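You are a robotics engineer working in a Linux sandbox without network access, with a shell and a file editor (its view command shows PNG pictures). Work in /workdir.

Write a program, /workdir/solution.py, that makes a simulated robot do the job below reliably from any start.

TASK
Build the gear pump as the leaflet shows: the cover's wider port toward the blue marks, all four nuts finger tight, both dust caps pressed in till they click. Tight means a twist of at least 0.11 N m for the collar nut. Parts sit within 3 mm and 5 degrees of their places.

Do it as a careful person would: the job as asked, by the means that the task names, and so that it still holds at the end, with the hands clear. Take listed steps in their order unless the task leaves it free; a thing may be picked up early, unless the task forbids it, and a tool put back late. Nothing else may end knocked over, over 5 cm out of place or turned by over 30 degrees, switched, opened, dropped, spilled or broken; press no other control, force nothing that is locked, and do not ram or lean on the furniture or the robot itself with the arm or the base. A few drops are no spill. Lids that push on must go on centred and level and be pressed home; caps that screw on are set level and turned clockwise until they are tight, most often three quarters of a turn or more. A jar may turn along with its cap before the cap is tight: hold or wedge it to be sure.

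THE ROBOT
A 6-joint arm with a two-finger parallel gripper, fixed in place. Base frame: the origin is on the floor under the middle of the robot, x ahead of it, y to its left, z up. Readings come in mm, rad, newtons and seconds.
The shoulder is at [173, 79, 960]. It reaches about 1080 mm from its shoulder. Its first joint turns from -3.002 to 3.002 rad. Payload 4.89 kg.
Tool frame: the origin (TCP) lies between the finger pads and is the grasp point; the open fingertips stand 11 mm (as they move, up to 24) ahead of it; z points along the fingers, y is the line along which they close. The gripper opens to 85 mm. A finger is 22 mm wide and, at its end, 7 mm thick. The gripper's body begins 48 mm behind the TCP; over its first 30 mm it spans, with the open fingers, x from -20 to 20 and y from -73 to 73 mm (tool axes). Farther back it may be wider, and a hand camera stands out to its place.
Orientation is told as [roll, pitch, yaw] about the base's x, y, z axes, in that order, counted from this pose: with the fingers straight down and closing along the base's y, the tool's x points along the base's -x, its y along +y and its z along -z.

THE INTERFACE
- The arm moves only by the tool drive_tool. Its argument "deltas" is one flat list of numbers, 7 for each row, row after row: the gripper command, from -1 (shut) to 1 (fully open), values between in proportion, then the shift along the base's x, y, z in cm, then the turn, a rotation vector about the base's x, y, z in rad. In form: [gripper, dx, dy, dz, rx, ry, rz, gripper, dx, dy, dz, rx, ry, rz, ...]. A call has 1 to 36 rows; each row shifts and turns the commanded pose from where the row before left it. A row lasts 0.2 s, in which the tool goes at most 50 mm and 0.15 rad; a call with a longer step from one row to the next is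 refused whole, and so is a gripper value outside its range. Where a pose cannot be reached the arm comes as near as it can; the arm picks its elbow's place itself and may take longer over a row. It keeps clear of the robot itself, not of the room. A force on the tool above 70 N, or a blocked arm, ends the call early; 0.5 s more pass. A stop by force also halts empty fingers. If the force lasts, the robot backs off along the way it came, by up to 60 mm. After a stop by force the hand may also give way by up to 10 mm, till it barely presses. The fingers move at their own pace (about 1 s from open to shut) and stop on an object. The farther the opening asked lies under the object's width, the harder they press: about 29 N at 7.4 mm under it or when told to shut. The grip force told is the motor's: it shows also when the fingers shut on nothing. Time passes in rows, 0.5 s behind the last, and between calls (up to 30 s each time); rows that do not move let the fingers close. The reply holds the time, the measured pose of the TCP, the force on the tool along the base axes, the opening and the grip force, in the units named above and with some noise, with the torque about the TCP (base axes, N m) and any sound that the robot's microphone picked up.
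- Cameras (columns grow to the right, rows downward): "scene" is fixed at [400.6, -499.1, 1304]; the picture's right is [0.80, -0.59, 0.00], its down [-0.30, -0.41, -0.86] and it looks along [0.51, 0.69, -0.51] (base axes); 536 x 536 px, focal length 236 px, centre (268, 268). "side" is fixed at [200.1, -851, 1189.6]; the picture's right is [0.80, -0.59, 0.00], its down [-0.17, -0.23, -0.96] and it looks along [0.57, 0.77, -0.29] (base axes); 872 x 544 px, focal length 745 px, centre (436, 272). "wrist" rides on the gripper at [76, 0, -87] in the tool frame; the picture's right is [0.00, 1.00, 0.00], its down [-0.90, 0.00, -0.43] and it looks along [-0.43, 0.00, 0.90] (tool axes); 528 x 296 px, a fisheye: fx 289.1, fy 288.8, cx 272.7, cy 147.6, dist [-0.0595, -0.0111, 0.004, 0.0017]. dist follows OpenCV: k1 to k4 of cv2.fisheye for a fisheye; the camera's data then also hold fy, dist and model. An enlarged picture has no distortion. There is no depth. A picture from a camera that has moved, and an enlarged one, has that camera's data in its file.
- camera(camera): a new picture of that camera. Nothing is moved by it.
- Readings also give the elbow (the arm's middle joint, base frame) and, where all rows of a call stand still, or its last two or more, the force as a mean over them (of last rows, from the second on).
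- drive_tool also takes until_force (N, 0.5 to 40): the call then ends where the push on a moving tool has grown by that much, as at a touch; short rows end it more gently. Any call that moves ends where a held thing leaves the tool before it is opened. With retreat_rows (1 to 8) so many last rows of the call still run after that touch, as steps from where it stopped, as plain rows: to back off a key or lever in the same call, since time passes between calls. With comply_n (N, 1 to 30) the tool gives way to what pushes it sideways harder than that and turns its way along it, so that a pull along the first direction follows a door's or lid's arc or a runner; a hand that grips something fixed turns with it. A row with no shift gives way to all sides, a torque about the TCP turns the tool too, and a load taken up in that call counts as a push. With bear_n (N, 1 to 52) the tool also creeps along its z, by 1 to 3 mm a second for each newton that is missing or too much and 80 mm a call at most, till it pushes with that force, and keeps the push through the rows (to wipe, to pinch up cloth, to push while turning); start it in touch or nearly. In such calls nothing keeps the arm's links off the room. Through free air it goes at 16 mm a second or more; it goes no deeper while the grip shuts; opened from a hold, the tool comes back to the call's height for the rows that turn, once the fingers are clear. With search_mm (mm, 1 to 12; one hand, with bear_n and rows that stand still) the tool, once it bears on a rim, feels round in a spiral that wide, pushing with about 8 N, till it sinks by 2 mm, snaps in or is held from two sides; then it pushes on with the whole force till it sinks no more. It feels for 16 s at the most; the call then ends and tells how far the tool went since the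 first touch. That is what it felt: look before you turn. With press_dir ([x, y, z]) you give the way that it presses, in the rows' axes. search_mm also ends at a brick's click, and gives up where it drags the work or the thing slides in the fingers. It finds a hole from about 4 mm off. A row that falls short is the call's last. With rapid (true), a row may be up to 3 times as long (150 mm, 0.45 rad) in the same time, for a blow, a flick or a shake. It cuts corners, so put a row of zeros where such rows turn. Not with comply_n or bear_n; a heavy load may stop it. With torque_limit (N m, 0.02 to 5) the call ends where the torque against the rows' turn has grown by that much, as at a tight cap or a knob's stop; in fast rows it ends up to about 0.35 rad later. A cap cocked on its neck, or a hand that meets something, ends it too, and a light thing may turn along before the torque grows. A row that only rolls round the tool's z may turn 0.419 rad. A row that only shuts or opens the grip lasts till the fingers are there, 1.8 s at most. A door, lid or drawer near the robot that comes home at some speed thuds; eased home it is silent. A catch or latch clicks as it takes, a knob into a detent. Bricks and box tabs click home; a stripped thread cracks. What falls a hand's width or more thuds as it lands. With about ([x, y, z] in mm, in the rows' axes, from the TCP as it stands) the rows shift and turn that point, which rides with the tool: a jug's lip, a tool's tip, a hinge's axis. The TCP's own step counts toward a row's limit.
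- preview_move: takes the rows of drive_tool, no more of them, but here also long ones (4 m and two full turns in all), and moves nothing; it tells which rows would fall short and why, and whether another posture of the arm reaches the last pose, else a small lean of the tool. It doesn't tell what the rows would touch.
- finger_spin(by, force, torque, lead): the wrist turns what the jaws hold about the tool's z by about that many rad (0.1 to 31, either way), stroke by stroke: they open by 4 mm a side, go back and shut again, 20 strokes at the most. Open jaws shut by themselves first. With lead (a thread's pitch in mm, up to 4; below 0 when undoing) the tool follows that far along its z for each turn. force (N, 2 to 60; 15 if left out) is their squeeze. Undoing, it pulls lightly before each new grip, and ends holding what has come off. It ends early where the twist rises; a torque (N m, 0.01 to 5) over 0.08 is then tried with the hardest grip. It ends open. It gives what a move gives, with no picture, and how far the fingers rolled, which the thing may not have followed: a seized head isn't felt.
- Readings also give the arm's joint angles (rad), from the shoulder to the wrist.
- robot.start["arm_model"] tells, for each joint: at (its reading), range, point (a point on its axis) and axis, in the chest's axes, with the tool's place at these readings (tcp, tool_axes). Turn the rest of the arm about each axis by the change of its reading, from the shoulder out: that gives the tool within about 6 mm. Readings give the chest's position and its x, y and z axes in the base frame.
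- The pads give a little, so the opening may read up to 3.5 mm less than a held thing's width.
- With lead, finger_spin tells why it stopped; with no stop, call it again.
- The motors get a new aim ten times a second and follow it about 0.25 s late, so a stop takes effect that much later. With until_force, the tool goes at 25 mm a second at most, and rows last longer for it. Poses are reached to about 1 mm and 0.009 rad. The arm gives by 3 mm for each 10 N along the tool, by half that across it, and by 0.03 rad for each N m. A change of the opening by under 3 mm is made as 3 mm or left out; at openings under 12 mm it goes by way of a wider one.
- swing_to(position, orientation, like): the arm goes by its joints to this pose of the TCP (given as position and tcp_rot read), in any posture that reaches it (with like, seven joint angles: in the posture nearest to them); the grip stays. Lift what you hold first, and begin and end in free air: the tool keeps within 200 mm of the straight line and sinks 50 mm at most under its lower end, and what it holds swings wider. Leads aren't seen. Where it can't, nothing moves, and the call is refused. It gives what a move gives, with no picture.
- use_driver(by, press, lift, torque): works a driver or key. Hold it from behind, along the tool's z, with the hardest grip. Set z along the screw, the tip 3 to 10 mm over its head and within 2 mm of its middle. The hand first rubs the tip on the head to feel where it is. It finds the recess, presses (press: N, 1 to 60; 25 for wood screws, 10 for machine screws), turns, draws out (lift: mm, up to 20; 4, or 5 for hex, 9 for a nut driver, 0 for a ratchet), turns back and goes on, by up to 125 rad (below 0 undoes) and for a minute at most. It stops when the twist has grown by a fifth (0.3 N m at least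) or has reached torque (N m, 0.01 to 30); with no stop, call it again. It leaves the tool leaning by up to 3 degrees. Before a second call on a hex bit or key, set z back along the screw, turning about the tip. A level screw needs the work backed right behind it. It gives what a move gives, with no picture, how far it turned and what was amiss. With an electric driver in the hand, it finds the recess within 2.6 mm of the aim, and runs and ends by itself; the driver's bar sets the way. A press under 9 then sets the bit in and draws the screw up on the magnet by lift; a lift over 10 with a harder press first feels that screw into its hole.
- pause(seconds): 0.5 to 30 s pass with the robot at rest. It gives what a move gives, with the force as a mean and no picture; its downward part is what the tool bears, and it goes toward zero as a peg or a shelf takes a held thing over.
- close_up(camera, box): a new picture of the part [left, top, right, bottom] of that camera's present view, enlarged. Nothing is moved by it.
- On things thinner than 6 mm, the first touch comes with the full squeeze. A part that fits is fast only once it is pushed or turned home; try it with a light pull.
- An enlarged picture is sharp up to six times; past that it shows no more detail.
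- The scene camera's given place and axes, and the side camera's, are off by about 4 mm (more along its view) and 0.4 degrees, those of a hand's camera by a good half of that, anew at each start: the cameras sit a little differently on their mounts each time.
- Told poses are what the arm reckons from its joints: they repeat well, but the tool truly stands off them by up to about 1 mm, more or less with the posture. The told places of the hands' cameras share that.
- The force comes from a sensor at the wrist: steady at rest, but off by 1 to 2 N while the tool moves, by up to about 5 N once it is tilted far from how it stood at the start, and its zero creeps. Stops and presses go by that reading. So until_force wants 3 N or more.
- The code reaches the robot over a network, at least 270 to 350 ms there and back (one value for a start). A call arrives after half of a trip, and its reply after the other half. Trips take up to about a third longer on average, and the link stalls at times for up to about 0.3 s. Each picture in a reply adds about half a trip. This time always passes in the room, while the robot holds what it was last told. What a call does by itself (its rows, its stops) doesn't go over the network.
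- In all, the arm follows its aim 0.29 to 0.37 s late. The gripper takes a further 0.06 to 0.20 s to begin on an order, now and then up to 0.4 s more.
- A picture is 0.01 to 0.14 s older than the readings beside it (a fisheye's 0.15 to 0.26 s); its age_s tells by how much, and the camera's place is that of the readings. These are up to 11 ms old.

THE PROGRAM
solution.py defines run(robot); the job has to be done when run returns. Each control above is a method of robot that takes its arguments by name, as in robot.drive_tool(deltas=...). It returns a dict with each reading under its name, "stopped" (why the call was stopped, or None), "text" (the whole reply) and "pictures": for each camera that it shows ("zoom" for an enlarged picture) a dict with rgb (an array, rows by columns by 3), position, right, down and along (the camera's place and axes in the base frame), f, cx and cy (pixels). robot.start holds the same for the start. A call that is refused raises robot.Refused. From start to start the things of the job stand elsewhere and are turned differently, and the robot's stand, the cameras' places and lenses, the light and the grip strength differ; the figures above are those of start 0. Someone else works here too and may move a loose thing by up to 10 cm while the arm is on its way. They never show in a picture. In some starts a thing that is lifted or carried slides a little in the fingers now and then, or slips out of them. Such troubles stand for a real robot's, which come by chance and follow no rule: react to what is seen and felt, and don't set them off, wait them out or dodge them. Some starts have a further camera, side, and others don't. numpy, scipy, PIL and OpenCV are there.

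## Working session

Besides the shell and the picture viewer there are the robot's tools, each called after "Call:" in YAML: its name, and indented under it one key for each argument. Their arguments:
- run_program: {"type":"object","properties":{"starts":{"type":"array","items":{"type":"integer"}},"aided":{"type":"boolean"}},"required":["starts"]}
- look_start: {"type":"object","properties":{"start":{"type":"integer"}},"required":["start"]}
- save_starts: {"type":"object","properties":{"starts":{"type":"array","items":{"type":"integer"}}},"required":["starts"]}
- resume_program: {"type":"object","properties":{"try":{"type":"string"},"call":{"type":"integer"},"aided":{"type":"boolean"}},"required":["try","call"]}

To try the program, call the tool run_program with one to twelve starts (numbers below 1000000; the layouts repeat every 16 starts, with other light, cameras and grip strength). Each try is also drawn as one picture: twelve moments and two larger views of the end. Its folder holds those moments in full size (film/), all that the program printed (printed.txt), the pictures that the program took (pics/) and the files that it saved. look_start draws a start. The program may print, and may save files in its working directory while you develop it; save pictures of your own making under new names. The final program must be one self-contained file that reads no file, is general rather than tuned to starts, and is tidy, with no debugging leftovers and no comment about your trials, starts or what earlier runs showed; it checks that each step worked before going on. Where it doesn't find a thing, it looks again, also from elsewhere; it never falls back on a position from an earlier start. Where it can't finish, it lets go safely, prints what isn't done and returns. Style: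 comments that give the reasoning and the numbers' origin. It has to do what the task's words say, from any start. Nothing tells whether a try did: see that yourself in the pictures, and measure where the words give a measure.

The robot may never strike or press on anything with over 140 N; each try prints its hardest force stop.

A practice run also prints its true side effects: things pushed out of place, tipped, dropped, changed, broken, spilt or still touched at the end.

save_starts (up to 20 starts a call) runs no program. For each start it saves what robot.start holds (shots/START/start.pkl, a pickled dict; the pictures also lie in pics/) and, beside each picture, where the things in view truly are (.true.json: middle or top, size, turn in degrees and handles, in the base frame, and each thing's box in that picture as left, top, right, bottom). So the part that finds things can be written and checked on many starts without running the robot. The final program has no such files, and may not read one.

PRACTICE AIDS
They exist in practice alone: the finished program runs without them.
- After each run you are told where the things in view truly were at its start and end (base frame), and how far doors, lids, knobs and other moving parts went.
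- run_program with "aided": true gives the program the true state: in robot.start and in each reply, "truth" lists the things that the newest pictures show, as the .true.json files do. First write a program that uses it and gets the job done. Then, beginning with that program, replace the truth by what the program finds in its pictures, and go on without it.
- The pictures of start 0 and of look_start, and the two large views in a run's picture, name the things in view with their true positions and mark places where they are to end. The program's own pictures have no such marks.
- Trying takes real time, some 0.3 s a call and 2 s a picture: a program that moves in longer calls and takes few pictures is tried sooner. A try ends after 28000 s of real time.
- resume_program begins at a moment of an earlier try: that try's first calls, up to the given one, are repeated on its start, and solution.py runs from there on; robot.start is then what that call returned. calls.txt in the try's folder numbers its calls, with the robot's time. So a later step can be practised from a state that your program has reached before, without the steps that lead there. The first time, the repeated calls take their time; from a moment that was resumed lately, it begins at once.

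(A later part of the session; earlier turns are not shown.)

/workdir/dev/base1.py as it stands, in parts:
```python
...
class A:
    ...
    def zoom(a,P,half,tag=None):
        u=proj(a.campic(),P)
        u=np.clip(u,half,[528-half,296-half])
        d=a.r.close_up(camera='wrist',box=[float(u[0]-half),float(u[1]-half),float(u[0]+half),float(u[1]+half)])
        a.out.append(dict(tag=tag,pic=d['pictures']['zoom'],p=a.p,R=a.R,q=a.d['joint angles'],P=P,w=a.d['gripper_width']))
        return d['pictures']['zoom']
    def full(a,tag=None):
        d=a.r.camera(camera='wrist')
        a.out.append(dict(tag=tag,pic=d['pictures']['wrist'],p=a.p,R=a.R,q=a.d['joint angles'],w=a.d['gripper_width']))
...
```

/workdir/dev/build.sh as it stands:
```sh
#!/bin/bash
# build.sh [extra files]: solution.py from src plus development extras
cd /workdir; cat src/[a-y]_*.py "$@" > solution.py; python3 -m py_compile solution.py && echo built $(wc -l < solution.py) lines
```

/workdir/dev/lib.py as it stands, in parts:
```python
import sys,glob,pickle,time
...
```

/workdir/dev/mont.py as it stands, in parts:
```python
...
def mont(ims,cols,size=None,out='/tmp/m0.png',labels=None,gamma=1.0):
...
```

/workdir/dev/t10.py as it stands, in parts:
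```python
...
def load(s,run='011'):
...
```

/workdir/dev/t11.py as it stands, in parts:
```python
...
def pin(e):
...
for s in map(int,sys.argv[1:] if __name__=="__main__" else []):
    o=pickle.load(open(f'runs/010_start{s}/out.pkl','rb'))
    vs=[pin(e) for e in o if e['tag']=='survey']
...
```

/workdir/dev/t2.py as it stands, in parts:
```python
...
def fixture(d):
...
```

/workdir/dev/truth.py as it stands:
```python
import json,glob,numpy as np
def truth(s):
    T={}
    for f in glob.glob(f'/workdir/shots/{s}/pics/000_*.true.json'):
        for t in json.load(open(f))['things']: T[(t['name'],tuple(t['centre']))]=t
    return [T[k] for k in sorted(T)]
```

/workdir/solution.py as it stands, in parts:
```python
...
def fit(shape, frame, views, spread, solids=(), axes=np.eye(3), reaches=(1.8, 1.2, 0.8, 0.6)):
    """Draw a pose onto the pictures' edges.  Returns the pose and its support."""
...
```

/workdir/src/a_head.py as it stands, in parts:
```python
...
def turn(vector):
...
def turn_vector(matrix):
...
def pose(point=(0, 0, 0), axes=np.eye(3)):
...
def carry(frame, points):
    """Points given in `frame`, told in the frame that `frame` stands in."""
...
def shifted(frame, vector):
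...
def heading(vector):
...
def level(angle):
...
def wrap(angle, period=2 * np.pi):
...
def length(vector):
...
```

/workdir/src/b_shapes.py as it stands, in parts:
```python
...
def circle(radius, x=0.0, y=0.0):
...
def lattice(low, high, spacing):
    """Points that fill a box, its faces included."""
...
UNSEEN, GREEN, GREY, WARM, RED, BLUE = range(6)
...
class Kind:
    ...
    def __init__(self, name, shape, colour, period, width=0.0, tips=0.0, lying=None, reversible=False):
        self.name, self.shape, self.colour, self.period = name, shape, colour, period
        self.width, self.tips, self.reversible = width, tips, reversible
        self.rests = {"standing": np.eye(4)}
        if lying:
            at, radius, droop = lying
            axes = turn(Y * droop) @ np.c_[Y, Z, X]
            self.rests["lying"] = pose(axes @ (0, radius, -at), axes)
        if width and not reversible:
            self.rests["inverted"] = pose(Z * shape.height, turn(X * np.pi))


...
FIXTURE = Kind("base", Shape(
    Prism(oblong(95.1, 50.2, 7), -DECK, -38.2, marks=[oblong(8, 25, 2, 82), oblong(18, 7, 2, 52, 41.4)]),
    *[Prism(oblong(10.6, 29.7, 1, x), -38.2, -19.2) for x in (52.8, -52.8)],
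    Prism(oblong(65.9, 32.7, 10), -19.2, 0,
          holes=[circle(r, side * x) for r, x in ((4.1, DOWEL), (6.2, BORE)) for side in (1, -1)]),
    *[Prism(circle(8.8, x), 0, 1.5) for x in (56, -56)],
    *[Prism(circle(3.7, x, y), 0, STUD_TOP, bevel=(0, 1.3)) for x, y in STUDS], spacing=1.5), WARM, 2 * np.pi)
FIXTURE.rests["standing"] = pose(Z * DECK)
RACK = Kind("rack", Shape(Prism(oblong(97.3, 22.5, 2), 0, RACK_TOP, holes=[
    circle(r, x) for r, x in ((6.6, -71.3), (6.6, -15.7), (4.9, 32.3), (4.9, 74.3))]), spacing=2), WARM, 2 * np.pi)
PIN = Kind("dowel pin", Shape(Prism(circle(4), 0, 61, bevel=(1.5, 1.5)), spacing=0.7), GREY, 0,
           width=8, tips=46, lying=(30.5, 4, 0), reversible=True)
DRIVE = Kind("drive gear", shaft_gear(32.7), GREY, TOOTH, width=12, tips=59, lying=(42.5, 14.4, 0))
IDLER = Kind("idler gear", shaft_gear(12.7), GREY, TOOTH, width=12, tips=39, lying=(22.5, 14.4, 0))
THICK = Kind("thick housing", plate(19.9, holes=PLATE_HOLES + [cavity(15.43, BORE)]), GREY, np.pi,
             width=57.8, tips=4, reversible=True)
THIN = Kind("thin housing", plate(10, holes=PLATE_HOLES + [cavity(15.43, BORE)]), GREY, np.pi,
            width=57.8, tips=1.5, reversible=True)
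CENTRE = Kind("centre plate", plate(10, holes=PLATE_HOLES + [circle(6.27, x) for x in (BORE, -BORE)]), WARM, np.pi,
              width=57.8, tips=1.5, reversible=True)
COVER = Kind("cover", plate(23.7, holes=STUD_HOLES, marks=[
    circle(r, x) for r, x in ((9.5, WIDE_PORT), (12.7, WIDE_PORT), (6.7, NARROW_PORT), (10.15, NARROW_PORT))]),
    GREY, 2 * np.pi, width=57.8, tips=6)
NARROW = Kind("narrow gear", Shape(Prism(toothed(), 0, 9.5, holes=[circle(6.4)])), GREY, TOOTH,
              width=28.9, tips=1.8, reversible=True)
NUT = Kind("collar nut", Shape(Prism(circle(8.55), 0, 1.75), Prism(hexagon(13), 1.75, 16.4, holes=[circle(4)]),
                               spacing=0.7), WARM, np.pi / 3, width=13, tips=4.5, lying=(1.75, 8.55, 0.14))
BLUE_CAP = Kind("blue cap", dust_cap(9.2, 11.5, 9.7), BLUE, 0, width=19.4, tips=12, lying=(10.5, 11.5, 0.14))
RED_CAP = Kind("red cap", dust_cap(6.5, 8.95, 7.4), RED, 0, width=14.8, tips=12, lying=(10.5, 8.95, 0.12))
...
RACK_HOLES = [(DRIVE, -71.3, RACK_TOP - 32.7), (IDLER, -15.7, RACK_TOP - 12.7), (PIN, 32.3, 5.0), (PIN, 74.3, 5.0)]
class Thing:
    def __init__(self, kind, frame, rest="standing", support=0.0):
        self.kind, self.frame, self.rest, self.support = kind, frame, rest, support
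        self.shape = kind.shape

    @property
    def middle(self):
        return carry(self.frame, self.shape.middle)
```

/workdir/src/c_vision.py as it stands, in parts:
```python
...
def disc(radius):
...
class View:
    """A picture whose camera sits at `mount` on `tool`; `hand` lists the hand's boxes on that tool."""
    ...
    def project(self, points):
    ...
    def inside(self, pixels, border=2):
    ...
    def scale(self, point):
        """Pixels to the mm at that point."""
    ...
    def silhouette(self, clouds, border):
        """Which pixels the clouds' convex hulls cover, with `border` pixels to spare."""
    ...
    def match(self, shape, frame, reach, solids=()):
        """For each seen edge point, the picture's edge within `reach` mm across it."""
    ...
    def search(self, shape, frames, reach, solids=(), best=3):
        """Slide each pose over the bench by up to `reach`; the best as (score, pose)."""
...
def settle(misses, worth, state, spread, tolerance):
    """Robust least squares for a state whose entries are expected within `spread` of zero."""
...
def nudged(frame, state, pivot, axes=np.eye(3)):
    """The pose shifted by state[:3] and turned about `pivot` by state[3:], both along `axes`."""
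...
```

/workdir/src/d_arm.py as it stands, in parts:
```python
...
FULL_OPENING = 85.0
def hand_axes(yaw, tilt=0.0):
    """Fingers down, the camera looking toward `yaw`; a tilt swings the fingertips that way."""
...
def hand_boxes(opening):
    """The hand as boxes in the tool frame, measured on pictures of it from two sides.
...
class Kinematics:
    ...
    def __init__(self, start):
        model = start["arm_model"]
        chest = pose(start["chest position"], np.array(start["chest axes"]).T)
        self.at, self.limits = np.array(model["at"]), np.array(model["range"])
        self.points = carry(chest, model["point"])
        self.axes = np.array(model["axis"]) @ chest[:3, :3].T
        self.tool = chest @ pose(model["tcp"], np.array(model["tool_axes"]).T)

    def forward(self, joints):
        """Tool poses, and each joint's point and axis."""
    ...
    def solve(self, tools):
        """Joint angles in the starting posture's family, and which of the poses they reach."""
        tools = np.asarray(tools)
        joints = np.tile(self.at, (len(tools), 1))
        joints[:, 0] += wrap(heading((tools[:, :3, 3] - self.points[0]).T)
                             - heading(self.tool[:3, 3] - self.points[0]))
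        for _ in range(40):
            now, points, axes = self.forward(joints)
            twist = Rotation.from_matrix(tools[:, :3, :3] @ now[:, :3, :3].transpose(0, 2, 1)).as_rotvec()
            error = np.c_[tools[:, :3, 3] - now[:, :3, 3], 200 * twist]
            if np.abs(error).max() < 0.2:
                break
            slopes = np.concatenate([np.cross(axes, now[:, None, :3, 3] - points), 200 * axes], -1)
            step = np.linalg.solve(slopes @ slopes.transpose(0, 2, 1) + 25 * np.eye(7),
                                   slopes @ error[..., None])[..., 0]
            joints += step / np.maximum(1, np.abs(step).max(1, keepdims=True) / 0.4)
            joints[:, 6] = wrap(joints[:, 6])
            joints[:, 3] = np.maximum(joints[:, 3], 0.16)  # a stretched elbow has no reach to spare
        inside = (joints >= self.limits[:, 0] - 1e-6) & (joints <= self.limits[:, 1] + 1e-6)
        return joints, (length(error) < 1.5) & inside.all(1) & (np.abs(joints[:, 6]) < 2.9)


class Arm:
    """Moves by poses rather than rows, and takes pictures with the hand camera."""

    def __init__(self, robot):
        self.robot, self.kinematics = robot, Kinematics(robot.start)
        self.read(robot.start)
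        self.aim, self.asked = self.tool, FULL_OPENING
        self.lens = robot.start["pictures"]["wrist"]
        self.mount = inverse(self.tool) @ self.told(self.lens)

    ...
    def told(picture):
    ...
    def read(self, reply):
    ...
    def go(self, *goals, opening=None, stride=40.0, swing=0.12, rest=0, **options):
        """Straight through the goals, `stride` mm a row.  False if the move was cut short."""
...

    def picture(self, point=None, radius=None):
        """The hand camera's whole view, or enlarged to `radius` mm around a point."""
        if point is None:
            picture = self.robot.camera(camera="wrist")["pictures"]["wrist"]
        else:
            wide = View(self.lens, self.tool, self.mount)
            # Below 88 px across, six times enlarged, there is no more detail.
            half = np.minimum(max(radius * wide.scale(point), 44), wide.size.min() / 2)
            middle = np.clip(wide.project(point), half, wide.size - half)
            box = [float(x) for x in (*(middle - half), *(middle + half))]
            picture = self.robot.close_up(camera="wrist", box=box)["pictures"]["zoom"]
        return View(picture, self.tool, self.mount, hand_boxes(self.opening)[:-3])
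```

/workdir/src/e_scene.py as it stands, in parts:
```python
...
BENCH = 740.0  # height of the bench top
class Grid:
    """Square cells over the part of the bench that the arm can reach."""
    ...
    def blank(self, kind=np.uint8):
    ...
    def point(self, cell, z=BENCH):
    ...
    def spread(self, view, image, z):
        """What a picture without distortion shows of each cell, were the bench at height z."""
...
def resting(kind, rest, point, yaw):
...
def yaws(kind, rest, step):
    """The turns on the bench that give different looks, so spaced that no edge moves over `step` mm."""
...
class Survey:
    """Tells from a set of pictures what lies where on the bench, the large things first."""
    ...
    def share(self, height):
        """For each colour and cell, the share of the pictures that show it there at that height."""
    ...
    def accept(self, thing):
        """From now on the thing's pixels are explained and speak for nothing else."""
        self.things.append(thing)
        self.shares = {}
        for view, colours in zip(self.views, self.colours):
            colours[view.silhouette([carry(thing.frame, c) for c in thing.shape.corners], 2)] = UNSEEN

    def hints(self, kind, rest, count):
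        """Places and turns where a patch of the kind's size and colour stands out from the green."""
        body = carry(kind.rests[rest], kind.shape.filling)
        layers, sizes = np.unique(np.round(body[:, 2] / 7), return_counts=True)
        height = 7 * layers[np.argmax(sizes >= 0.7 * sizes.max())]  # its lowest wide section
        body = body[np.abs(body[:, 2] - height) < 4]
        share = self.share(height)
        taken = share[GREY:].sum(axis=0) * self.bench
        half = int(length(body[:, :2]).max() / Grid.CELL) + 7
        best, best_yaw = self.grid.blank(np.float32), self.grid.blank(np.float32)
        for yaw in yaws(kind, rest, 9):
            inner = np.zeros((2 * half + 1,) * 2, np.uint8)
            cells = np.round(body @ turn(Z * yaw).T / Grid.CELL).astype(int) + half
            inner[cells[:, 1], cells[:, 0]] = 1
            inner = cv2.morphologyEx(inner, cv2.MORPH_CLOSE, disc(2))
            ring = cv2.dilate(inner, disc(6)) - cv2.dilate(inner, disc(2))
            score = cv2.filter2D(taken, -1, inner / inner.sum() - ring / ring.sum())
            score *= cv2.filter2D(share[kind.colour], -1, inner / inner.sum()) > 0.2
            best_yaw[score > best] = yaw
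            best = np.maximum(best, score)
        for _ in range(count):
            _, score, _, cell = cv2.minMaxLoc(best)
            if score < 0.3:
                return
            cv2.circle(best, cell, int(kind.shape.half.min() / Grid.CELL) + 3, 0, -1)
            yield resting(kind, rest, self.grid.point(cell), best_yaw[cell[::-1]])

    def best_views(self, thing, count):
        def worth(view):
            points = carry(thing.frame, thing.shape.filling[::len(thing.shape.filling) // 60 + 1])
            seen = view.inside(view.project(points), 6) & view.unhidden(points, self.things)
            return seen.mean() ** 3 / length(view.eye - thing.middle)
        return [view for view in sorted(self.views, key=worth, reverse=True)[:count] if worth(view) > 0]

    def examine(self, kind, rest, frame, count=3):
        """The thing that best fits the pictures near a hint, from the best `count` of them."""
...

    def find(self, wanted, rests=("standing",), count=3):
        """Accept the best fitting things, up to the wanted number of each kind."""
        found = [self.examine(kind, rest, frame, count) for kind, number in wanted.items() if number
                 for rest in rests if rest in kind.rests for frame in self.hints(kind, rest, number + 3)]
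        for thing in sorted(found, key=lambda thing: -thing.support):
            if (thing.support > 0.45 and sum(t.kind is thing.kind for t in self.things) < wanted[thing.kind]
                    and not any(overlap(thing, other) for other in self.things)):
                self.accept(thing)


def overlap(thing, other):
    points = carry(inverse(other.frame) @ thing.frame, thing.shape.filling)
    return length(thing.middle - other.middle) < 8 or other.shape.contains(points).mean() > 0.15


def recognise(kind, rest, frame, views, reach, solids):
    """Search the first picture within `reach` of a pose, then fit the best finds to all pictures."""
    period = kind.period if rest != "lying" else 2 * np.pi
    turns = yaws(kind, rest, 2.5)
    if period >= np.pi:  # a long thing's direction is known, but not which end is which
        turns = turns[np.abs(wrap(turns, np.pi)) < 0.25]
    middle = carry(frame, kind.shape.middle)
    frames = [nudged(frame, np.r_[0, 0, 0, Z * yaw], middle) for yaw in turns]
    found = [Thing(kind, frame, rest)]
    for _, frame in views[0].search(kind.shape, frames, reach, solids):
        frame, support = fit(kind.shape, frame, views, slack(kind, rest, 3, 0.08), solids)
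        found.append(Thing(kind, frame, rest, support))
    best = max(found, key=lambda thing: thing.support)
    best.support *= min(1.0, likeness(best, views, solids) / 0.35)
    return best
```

View /tmp/m0.png

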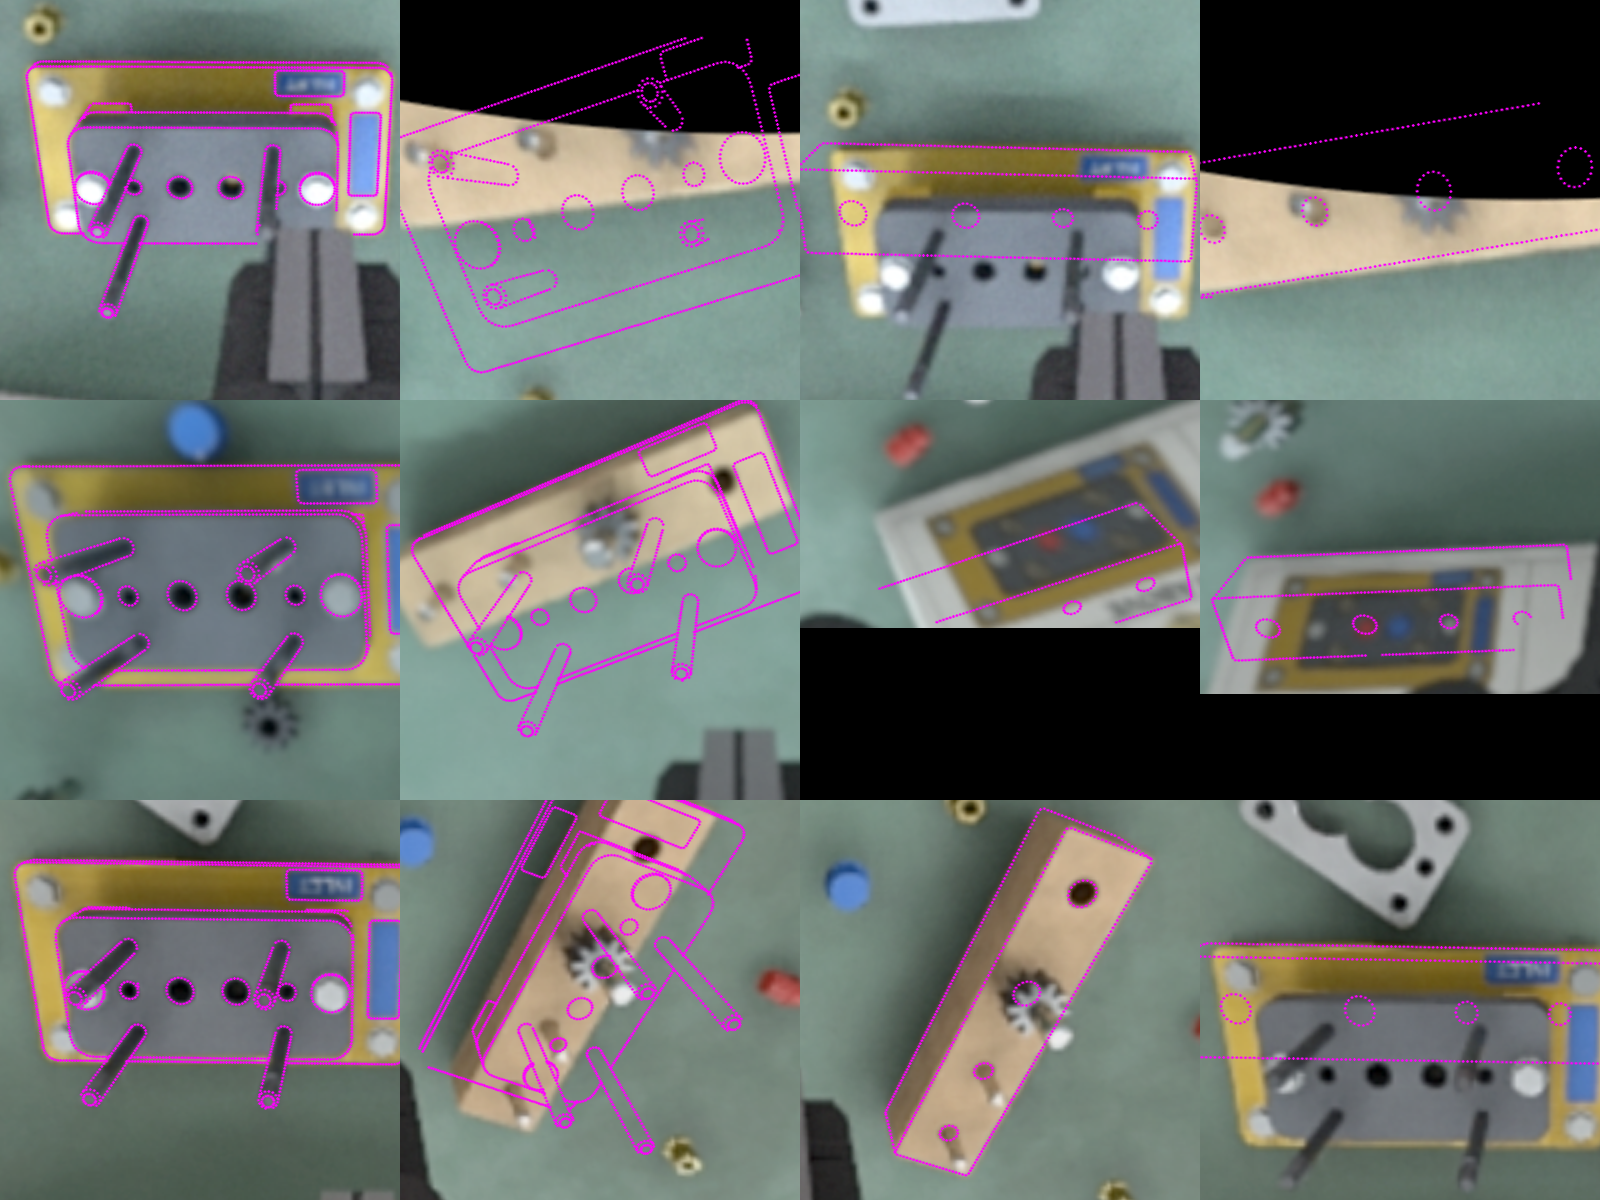

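```bash
cd /workdir && python3 - <<'E'
s=open('src/b_shapes.py').read()
s=s.replace("spacing=1.5), WARM, 2 * np.pi)\nFIXTURE.rests","spacing=1.5), GREY, 2 * np.pi)\nFIXTURE.rests")
open('src/b_shapes.py','w').write(s)
s=open('src/e_scene.py').read()
i=s.index("        share = self.share(height)\n        taken"); j=s.index("    def best_views")
s=s[:i]+'''        share = self.share(height)
        patches = (0.25 * share[GREY:].sum(axis=0) + 0.75 * share[kind.colour]) * self.bench
        coarse = max(1, int(kind.shape.half.min() / 11))  # cells to one: large things need less detail
        patches, cell = cv2.blur(patches, (coarse, coarse))[::coarse, ::coarse], coarse * Grid.CELL
        half = int(length(body[:, :2]).max() / cell) + 6
        best, best_yaw = np.zeros_like(patches), np.zeros_like(patches)
        for yaw in yaws(kind, rest, 9):
            inner = np.zeros((2 * half + 1,) * 2, np.float32)
            cells = np.round(body @ turn(Z * yaw).T / cell).astype(int) + half
            inner[cells[:, 1], cells[:, 0]] = 1
            inner = cv2.morphologyEx(inner, cv2.MORPH_CLOSE, disc(1))
            ring = cv2.dilate(inner, disc(5)) - cv2.dilate(inner, disc(2))
            score = cv2.filter2D(patches, -1, inner / inner.sum() - ring / ring.sum())
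            best_yaw[score > best] = yaw
            best = np.maximum(best, score)
        for _ in range(count):
            _, score, _, at = cv2.minMaxLoc(best)
            if score < 0.27:
                return
            cv2.circle(best, at, int(length(body[:, :2]).max() / cell * 0.7) + 3, 0, -1)
            yield resting(kind, rest, self.grid.point(coarse * np.array(at)), best_yaw[at[::-1]])

'''+s[j:]
s=s.replace('''                self.accept(thing)


def overlap''','''                self.accept(thing)

    def clutter(self):
        """Heights of what is on the bench but is no known thing, such as the leaflet and the tin.

        Each cell gets the height at which the pictures agree best, unless one shows paint there.
        """
        taken = ((self.share(4)[GREY:].sum(axis=0) > 0.7) * self.bench).astype(np.uint8)
        taken = cv2.morphologyEx(taken * cv2.erode(self.bench, disc(3)), cv2.MORPH_OPEN, disc(2))
        details = []
        for view, colours in zip(self.views, self.colours):
            grey = np.log(view.rgb.mean(axis=2, dtype=np.float32) + 10)
            detail = cv2.GaussianBlur(grey, (0, 0), 3) - cv2.GaussianBlur(grey, (0, 0), 10)
            details.append(np.dstack([detail, detail ** 2, np.ones_like(grey), colours == GREEN])
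                           .astype(np.float32) * (colours != UNSEEN)[..., None])
        heights, best = self.grid.blank(np.float32), self.grid.blank(np.float32) - 1
        for height in np.arange(8, 280, 8.0):
            total, square, count, green = cv2.split(sum(
                self.grid.spread(view, detail, BENCH + height) for view, detail in zip(self.views, details)))
            pairs = (total ** 2 - square) / np.maximum(count - 1, 1)
            agreement = cv2.blur(pairs, (25, 25)) / (cv2.blur(square, (25, 25)) + 1e-3)
            better = (agreement > best) & (green <= 0.3 * count)
            heights[better], best[better] = height, agreement[better]
        return cv2.dilate((heights + 10) * taken, disc(2))


def overlap''')
open('src/e_scene.py','w').write(s)
E
cat > dev/t13.py <<'E'
from t11 import *
ims=[]
for s in (5,2,3):
    o=pickle.load(open(f'runs/010_start{s}/out.pkl','rb'))
    vs=[pin(e) for e in o if e['tag']=='survey']
    t0=time.time()
    S=Survey(vs,Grid(np.array([50,-800.]),np.array([1250,1000.])))
    S.find({FIXTURE:1},count=1); print(time.time()-t0); S.find({RACK:1},count=1);print(time.time()-t0)
    S.find({THICK:1,THIN:1,CENTRE:1,COVER:1},count=1);print(time.time()-t0)
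    H=S.clutter(); print(time.time()-t0,[t.kind.name for t in S.things])
    ims.append(cv2.applyColorMap(np.clip(H,0,255).astype(np.uint8),cv2.COLORMAP_JET)[::-1,:,::-1]*(0.5+0.5*S.bench[::-1,:,None]))
mont([i.astype(np.uint8) for i in ims],3,size=(450,675))
E
python3 dev/t13.py
```

```text
5.865190505981445
6.999950647354126
9.534159421920776
11.411012887954712 ['base', 'centre plate', 'thick housing', 'thin housing']
6.261915683746338
7.448820352554321
9.950664758682251
11.637508630752563 ['base', 'rack', 'centre plate', 'thin housing', 'cover', 'thick housing']
5.031750917434692
6.1777307987213135
8.883692502975464
10.428159713745117 ['rack', 'centre plate', 'thin housing', 'thick housing', 'cover']
```

View /tmp/m0.png

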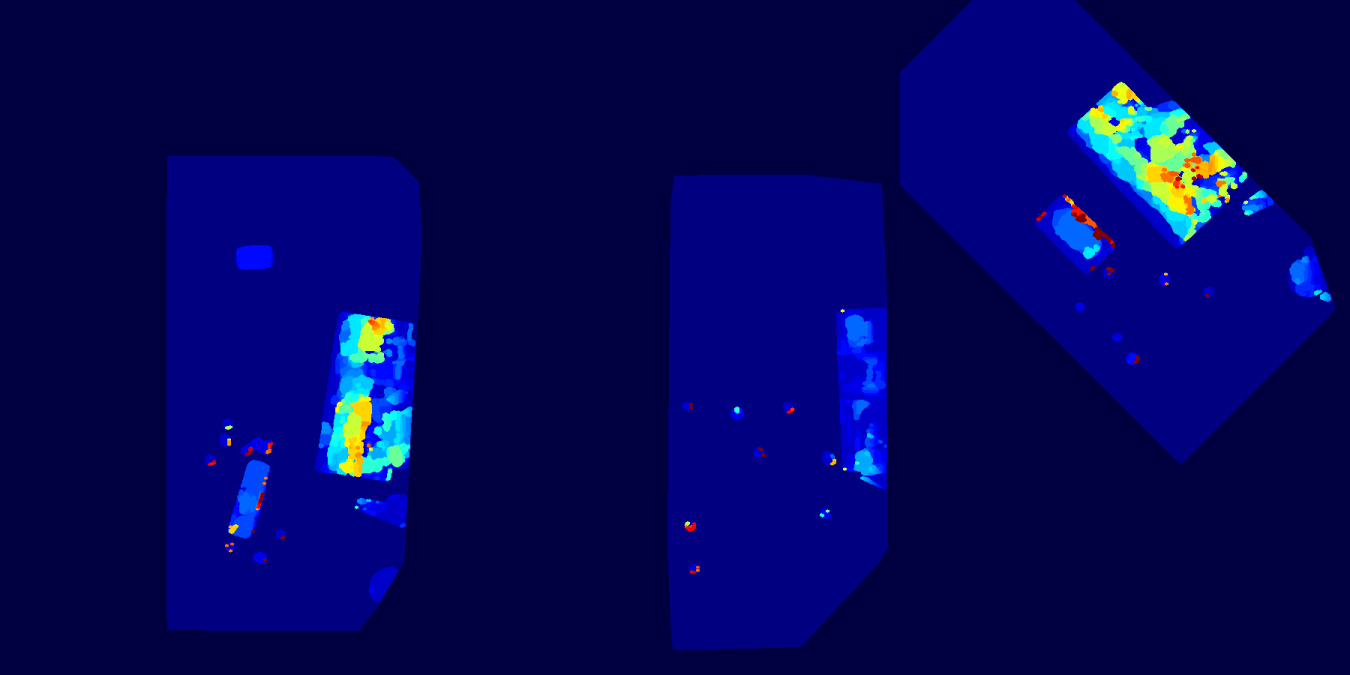

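```bash
cd /workdir && python3 - <<'E'
s=open('src/e_scene.py').read()
i=s.index("    def clutter(self):"); j=s.index("def overlap")
s=s[:i]+'''    def clutter(self, foot):
        """Corners of blocks that enclose what is no known thing, such as the leaflet and the tin."""
        taken = (self.share(4)[GREY:].sum(axis=0) > 0.7) * cv2.erode(self.bench, disc(3))
        blocks = []
        for edge in cv2.findContours(cv2.morphologyEx(taken, cv2.MORPH_OPEN, disc(2)),
                                     cv2.RETR_EXTERNAL, cv2.CHAIN_APPROX_SIMPLE)[0]:
            corners = np.array([self.grid.point(c) for c in cv2.boxPoints(cv2.minAreaRect(edge))])
            short, long = sorted(np.diff(corners[:3], axis=0), key=length)
            if length(long) < 280:  # few things stand taller than they are wide
                blocks.append(corners + Z * min(length(short) + 10, 130))
                continue
            # Only the leaflet is this long.  It leans away from the arm and rises 1.3 mm to the mm.
            back = short / length(short) * np.sign(short @ (corners[0] - foot))
            front = corners[np.argsort(corners @ back)[:2]]
            blocks += [np.vstack([front + back * (depth - 3), front + back * (depth + 10)])
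                       + Z * (15 + 1.4 * (depth + 10)) for depth in range(0, 170, 10)]
        return blocks


'''+s[j:]
s+='''

def room(clouds, blocks, cell, enough):
    """For each cloud of points, the mm it keeps from the blocks (at most `enough`); -1 if it touches.

    A block counts from the bench up to its highest corner, so the way straight up is as clear.
    """
    result = np.full(len(clouds), -1.0)
    low = clouds[..., :2].min(axis=(0, 1)) - enough
    size = ((clouds[..., :2].max(axis=(0, 1)) + enough - low) / cell).astype(int) + 2
    heights = np.zeros(size[::-1], np.float32)
    for block in sorted(blocks, key=lambda block: block[:, 2].max()):
        corners = cv2.convexHull(np.round((block[:, :2] - low) / cell * 8).astype(np.int32))
        cv2.fillConvexPoly(heights, corners, float(block[:, 2].max()), shift=3)
    column, row = np.round((clouds[..., :2] - low) / cell).astype(int).transpose(2, 0, 1)
    free = clouds[..., 2].min(axis=1) > BENCH
    for step in range(int(enough / cell) + 1):
        free &= (clouds[..., 2] > heights[row, column] + 0.3 * step * cell).all(axis=1)
        result[free] = step * cell
        heights = cv2.dilate(heights, np.ones((3, 3), np.uint8) if step % 2 else disc(1))
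    return result
'''
open('src/e_scene.py','w').write(s)

s=open('src/b_shapes.py').read()
s+='''
    @property
    def blocks(self):
        return [carry(self.frame, corners) for corners in self.shape.corners]
'''
open('src/b_shapes.py','w').write(s)
s=open('src/e_scene.py').read()
s=s.replace("view.silhouette([carry(thing.frame, c) for c in thing.shape.corners], 2)","view.silhouette(thing.blocks, 2)")
open('src/e_scene.py','w').write(s)

s=open('src/d_arm.py').read()
s=s.replace('''class Arm:
''','''    def bulk(self, tools, opening):
        """Points on the hand, the wrist and the forearm's end at each pose, and which poses are reached."""
        tools = np.asarray(tools)
        joints, reached = self.solve(tools)
        _, points, _ = self.forward(joints)
        hand = np.vstack([lattice(low, high, 4 if high[2] > -20 else 11) for low, high in hand_boxes(opening)])
        # The last link runs 100 mm along the tool's z to the wrist's corner.  No link is over 110 mm thick.
        spine = [points[:, 6], points[:, 6] - 100 * tools[:, :3, 2], points[:, 5], points[:, 4], points[:, 3]]
        ball = lattice((-1, -1, -1), (1, 1, 0), 0.7)
        ball = 55 * ball / length(ball)[:, None]
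        links = [(a + share * (b - a))[:, None] + ball for a, b in zip(spine, spine[1:])
                 for share in np.arange(0, 1, 0.25)]
        return np.concatenate([hand @ tools[:, :3, :3].transpose(0, 2, 1) + tools[:, None, :3, 3], *links], 1), reached


class Arm:
''').replace("(np.abs(joints[:, 6]) < 2.9)\n\n\n    def bulk","(np.abs(joints[:, 6]) < 2.9)\n\n    def bulk")
i=s.index("    def picture(self")
s=s[:i]+'''    def zoom(self, box):
        picture = self.robot.close_up(camera="wrist", box=[float(x) for x in box])["pictures"]["zoom"]
        return View(picture, self.tool, self.mount, hand_boxes(self.opening)[:-3])

    def picture(self, point, radius):
        """The hand camera's view, enlarged to `radius` mm around a point."""
        wide = View(self.lens, self.tool, self.mount)
        # Below 88 px across, six times enlarged, there is no more detail.
        half = np.clip(radius * wide.scale(point), 44, 130)
        middle = np.clip(wide.project(point), half, wide.size - half)
        return self.zoom(np.r_[middle - half, middle + half])
'''
s=s.replace('''        self.tool = chest @ pose(model["tcp"], np.array(model["tool_axes"]).T)
''','''        self.tool = chest @ pose(model["tcp"], np.array(model["tool_axes"]).T)
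        self.foot = np.r_[self.points[0, :2], BENCH]
''')
s=s.replace('''        self.aim, self.asked = self.tool, FULL_OPENING
''','''        self.aim, self.asked, self.foot = self.tool, FULL_OPENING, self.kinematics.foot
''')
open('src/d_arm.py','w').write(s)
E
cat > src/f_cell.py <<'E'


# ------------------------------------------------------------------- knowing the bench, moving

class Trouble(Exception):
    """A step did not go as planned; the text says what was seen or felt."""


class Cell:
    """The arm, and what it knows of the bench."""

    def __init__(self, robot):
        self.robot, self.arm = robot, Arm(robot)
        self.grid = Grid(self.arm.foot - (150, 1150, 0), self.arm.foot + 1200)
        self.fixture, self.rack, self.bench = None, None, None
        self.loose, self.built, self.clutter = [], [], []
        self.held = None  # a thing with its pose in the tool frame
        self.surveys = 0

    def solids(self, *without):
        return [t for t in (self.fixture, self.rack, *self.built, *self.loose) if t and t not in without]

    def room(self, tools, opening, without=(), load=None, cell=1.0, enough=8):
        """The room that the hand and its load keep at each pose; -1 if they touch, -2 if out of reach."""
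        tools = np.asarray(tools)
        clouds, reached = self.arm.kinematics.bulk(tools, opening)
        if load:
            points = carry(load.frame, load.shape.filling[::len(load.shape.filling) // 400 + 1])
            clouds = np.concatenate([clouds, [carry(tool, points) for tool in tools]], 1)
        blocks = self.clutter + [block for thing in self.solids(*without) for block in thing.blocks]
        result = np.full(len(tools), -2.0)
        if reached.any():
            result[reached] = room(clouds[reached], blocks, cell, enough)
        return result

    def outward(self, frame):
        return heading(frame[:3, 3] - self.arm.foot)

    def swivel(self, tool):
        """How far the hand is turned from having its camera on the side of the arm."""
        return wrap(heading(tool[:3, 1]) - np.pi / 2 - self.outward(tool))

    def arc(self, start, end):
        """Poses between two, round the arm's foot, so that the wrist never passes its end stop."""
        def polar(tool):
            yaw = self.outward(tool) + self.swivel(tool)
            return np.r_[self.outward(tool), length((tool[:3, 3] - self.arm.foot)[:2]), tool[2, 3], yaw,
                         turn_vector(hand_axes(yaw).T @ tool[:3, :3])]
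        a, b = polar(start), polar(end)
        count = int(np.ceil(max(length(end[:3, 3] - start[:3, 3]) / 36, length((b - a)[3:]) / 0.11, 1)))
        return [pose(self.arm.foot + level(p[0]) * p[1] + Z * (p[2] - BENCH), hand_axes(p[3]) @ turn(p[4:]))
                for p in np.linspace(a, b, count + 1)]

    def within_reach(self, tools):
        """The poses, each drawn toward the arm as far as it takes to reach it."""
        tools = np.array(tools)
        for _ in range(25):
            short = ~self.arm.kinematics.solve(tools)[1]
            if not short.any():
                break
            tools[short, :3, 3] -= [8 * level(self.outward(tool)) for tool in tools[short]]
        return tools

    def travel(self, goal, opening=None):
        """Up, across at the lowest height that clears everything by 16 mm, and down to the goal."""
        arm = self.arm
        width = arm.opening if opening is None else max(opening, arm.opening)
        for lift in (0, 15, 30, 50, 75, 100, 140, 190, 250):
            height = max(arm.aim[2, 3], goal[2, 3]) + lift
            ends = [shifted(frame, Z * (height - frame[2, 3])) for frame in (arm.aim, goal)]
            path = self.within_reach(self.arc(*ends))
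            if self.room(path, width, load=self.held, cell=4, enough=16).min() >= 16:
                break
        # The arm follows late and cuts corners, so it gets a row's rest at each.
        self.move(path[0], *path[:1], *path[1:], path[-1], goal, opening=opening, rest=1)

    def move(self, *goals, **options):
        if not self.arm.go(*goals, **options):
            raise Trouble(f"a move ended early: {self.arm.reply['stopped'] or 'out of reach'}")

    def vantage(self, point, distance, swivel, slant, tilt=0.0):
        """The pose that shows a point from `distance`, `slant` off the vertical."""
        yaw = heading(point - self.arm.foot) + swivel
        axes = hand_axes(yaw, tilt)
        eye = point + distance * (Z * np.cos(slant) - level(yaw) * np.sin(slant))
        return pose(eye - axes @ self.arm.mount[:3, 3], axes)

    def overview(self):
        """Pictures of all the bench in reach, from two rings of places 480 mm over it."""
        arm, scene = self.arm, self.robot.start["pictures"]["scene"]
        scene = View(scene, arm.told(scene))

        def on_bench(point):
            pixels = scene.project(point + lattice((-120, -120, 0), (120, 120, 0), 20))
            pixels = pixels[scene.inside(pixels)].astype(int)
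            return (scene.colours[pixels[:, 1], pixels[:, 0]] == GREEN).sum() > 40

        # Each new survey stands between the places of the last, to see what those had hidden.
        bearings = [a for a in (np.arange(-5, 6) + 0.5 * (self.surveys % 2)) * 0.4
                    if any(on_bench(arm.foot + level(a) * radius) for radius in (560, 850))]
        if bearings and abs(self.outward(arm.aim) - bearings[0]) > abs(self.outward(arm.aim) - bearings[-1]):
            bearings.reverse()
        self.surveys += 1
        views = []
        for radius, tilt, ring in ((440, 0.0, bearings), (690, 0.1, bearings[::-1])):
            for bearing in ring:
                axes = hand_axes(bearing, tilt)
                eye = arm.foot + level(bearing) * radius + Z * 480
                self.travel(pose(eye - axes @ arm.mount[:3, 3], axes), opening=0)
                # Two halves, short of the corners where the fisheye shows little detail.
                views += [arm.zoom(np.array(box) * np.tile(arm.lens["rgb"].shape[1::-1], 2))
                          for box in ((0.18, 0.02, 0.55, 0.68), (0.48, 0.02, 0.85, 0.68))]
        return views

    def calibrate(self, guess):
        """Measure the fixture and how the camera truly sits on the hand, from views round the fixture."""
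        arm, shape, middle = self.arm, FIXTURE.shape, guess.frame[:3, 3]
        tools = [self.vantage(middle, 270, *way) for way in (
            (-1.3, 0.3), (-0.7, 0.05, -0.3), (-0.7, 0.75, 0.4), (0, 0.3), (0.7, 0.75, 0.4), (0.7, 0.05, -0.3), (1.3, 0.3))]
        views, matches = [], []
        for tool, spare in zip(tools, self.room(tools, 0, cell=4, enough=24)):
            if spare >= 24:
                self.travel(tool)
                view = arm.picture(middle - Z * 10, 110)
                frame = view.search(shape, [guess.frame], 10, best=1)[0][1]
                frame, support = fit(shape, frame, [view], [3, 3, 3, 0.01, 0.01, 0.02])
                if support > 0.45:
                    views.append(view)
                    matches.append(view.match(shape, frame, 0.8))
        if len(views) < 3:
            raise Trouble("the fixture is not plain to see from close by")

        def misses(state):
            for view in views:
                view.frame = view.tool @ arm.mount @ pose(state[6:9], turn(state[9:]))
            placed = nudged(guess.frame, state, middle)
            return np.concatenate([view.misses(placed, found) for view, found in zip(views, matches)])

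        state, spread = np.zeros(12), np.array([5, 5, 0.3, 0, 0, 0.03, 2, 2, 2, 0.006, 0.006, 0.006])
        for tolerance in (10, 3, 1, 0.6):
            state = settle(misses, np.concatenate([m[3] for m in matches]), state, spread, tolerance)
        arm.mount = arm.mount @ pose(state[6:9], turn(state[9:]))
        return Thing(FIXTURE, nudged(guess.frame, state, middle))

    def survey(self, wanted):
        """Find the loose parts anew: `wanted` tells how many there are of each kind."""
        views = self.overview()
        if not self.fixture:
            first = Survey(views, self.grid)
            first.find({FIXTURE: 1}, count=1)
            if not first.things:
                raise Trouble("the fixture is not to be seen")
            self.clutter = first.clutter(self.arm.foot) + first.things[0].blocks
            self.fixture = self.calibrate(first.things[0])
            for view in views:
                view.frame = view.tool @ self.arm.mount
        survey = Survey(views, self.grid)
        for thing in (self.fixture, *self.built):
            survey.accept(thing)
        survey.find({RACK: 1})
        self.rack = next((thing for thing in survey.things if thing.kind is RACK), None)
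        for kind, x, foot in RACK_HOLES if self.rack else ():
            if wanted[kind] > sum(thing.kind is kind for thing in survey.things[1 + len(self.built):]):
                thing = survey.examine(kind, "standing", self.rack.frame @ pose((x, 0, foot)))
                print("rack", kind.name, thing.support)
                if thing.support > 0.3:
                    survey.accept(thing)
        for group in ((THICK, THIN, CENTRE, COVER), (DRIVE, IDLER), (NARROW, NUT, BLUE_CAP, RED_CAP), (PIN,)):
            for rests in (("standing", "lying"), ("inverted",)):
                self.loose = [thing for thing in survey.things if thing.kind.width and thing not in self.built]
                survey.find({kind: wanted[kind] - sum(t.kind is kind for t in self.loose) for kind in group}, rests)
        self.loose = [thing for thing in survey.things if thing.kind.width and thing not in self.built]
        self.bench, self.clutter = survey.bench, survey.clutter(self.arm.foot)
E
python3 - <<'E'
s=open('/workdir/src/e_scene.py').read()
s=s.replace('''            if (thing.support > 0.45 and sum(t.kind is thing.kind for t in self.things) < wanted[thing.kind]
                    and not any(overlap(thing, other) for other in self.things)):
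                self.accept(thing)''','''            if thing.support > 0.45 and wanted[thing.kind] and not any(overlap(thing, t) for t in self.things):
                wanted = {**wanted, thing.kind: wanted[thing.kind] - 1}
                self.accept(thing)''')
open('/workdir/src/e_scene.py','w').write(s)
E
cat > dev/x_dbg.py <<'E'
import pickle,time,collections
np.set_printoptions(suppress=True,precision=2,linewidth=170)
OUT=[]; TAG=['']
_zoom=Arm.zoom
def _zoom2(self,box):
    v=_zoom(self,box); v.index=len(OUT)
    p=dict(v.picture); p['rgb']=cv2.imencode('.png',v.rgb)[1]
    OUT.append(dict(pic=p,tool=self.tool,mount=self.mount,w=self.opening,t=self.reply['time_s'])); return v
Arm.zoom=_zoom2
def dump(**kw): pickle.dump(dict(views=OUT,**kw),open('out.pkl','wb'))
def extra(r): return [l for l in r['text'].split('\n') if l.split(':')[0] not in ('time_s','position','tcp_rot','ft_force','wrist_torque','gripper_width','gripper_force','joint angles','elbow','chest position','chest axes',"joints allow a turn about the tool's z of")]
def say(tag,arm):
    r=arm.reply
    print(tag,'p',arm.tool[:3,3],'aim-p',arm.aim[:3,3]-arm.tool[:3,3],'F',arm.force,'T',r['wrist_torque'],'w',arm.opening,r['gripper_force'],'t',r['time_s'],'|',r['stopped'],'|',extra(r))
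ALL=collections.Counter({PIN:2,DRIVE:1,IDLER:1,THICK:1,THIN:1,CENTRE:1,COVER:1,NARROW:2,NUT:4,BLUE_CAP:1,RED_CAP:1})
def state(c): return dict(mount=c.arm.mount,fixture=c.fixture and c.fixture.frame,rack=c.rack and c.rack.frame,clutter=c.clutter,bench=c.bench,loose=[(t.kind.name,t.frame,t.rest,t.support) for t in c.loose])
E
cat > dev/e6.py <<'E'
def run(robot):
    c=Cell(robot); t0=time.process_time()
    try: c.survey(ALL)
    except Trouble as e: print('TROUBLE',e)
    finally: dump(start=robot.start,**state(c))
    have=collections.Counter(t.kind for t in c.loose)
    print('cpu',round(time.process_time()-t0),'missing',[k.name for k in (ALL-have)],'min support',sorted(round(t.support,2) for t in c.loose)[:5])
E
dev/build.sh dev/x_dbg.py dev/e6.py
```

```text
built 1070 lines
```

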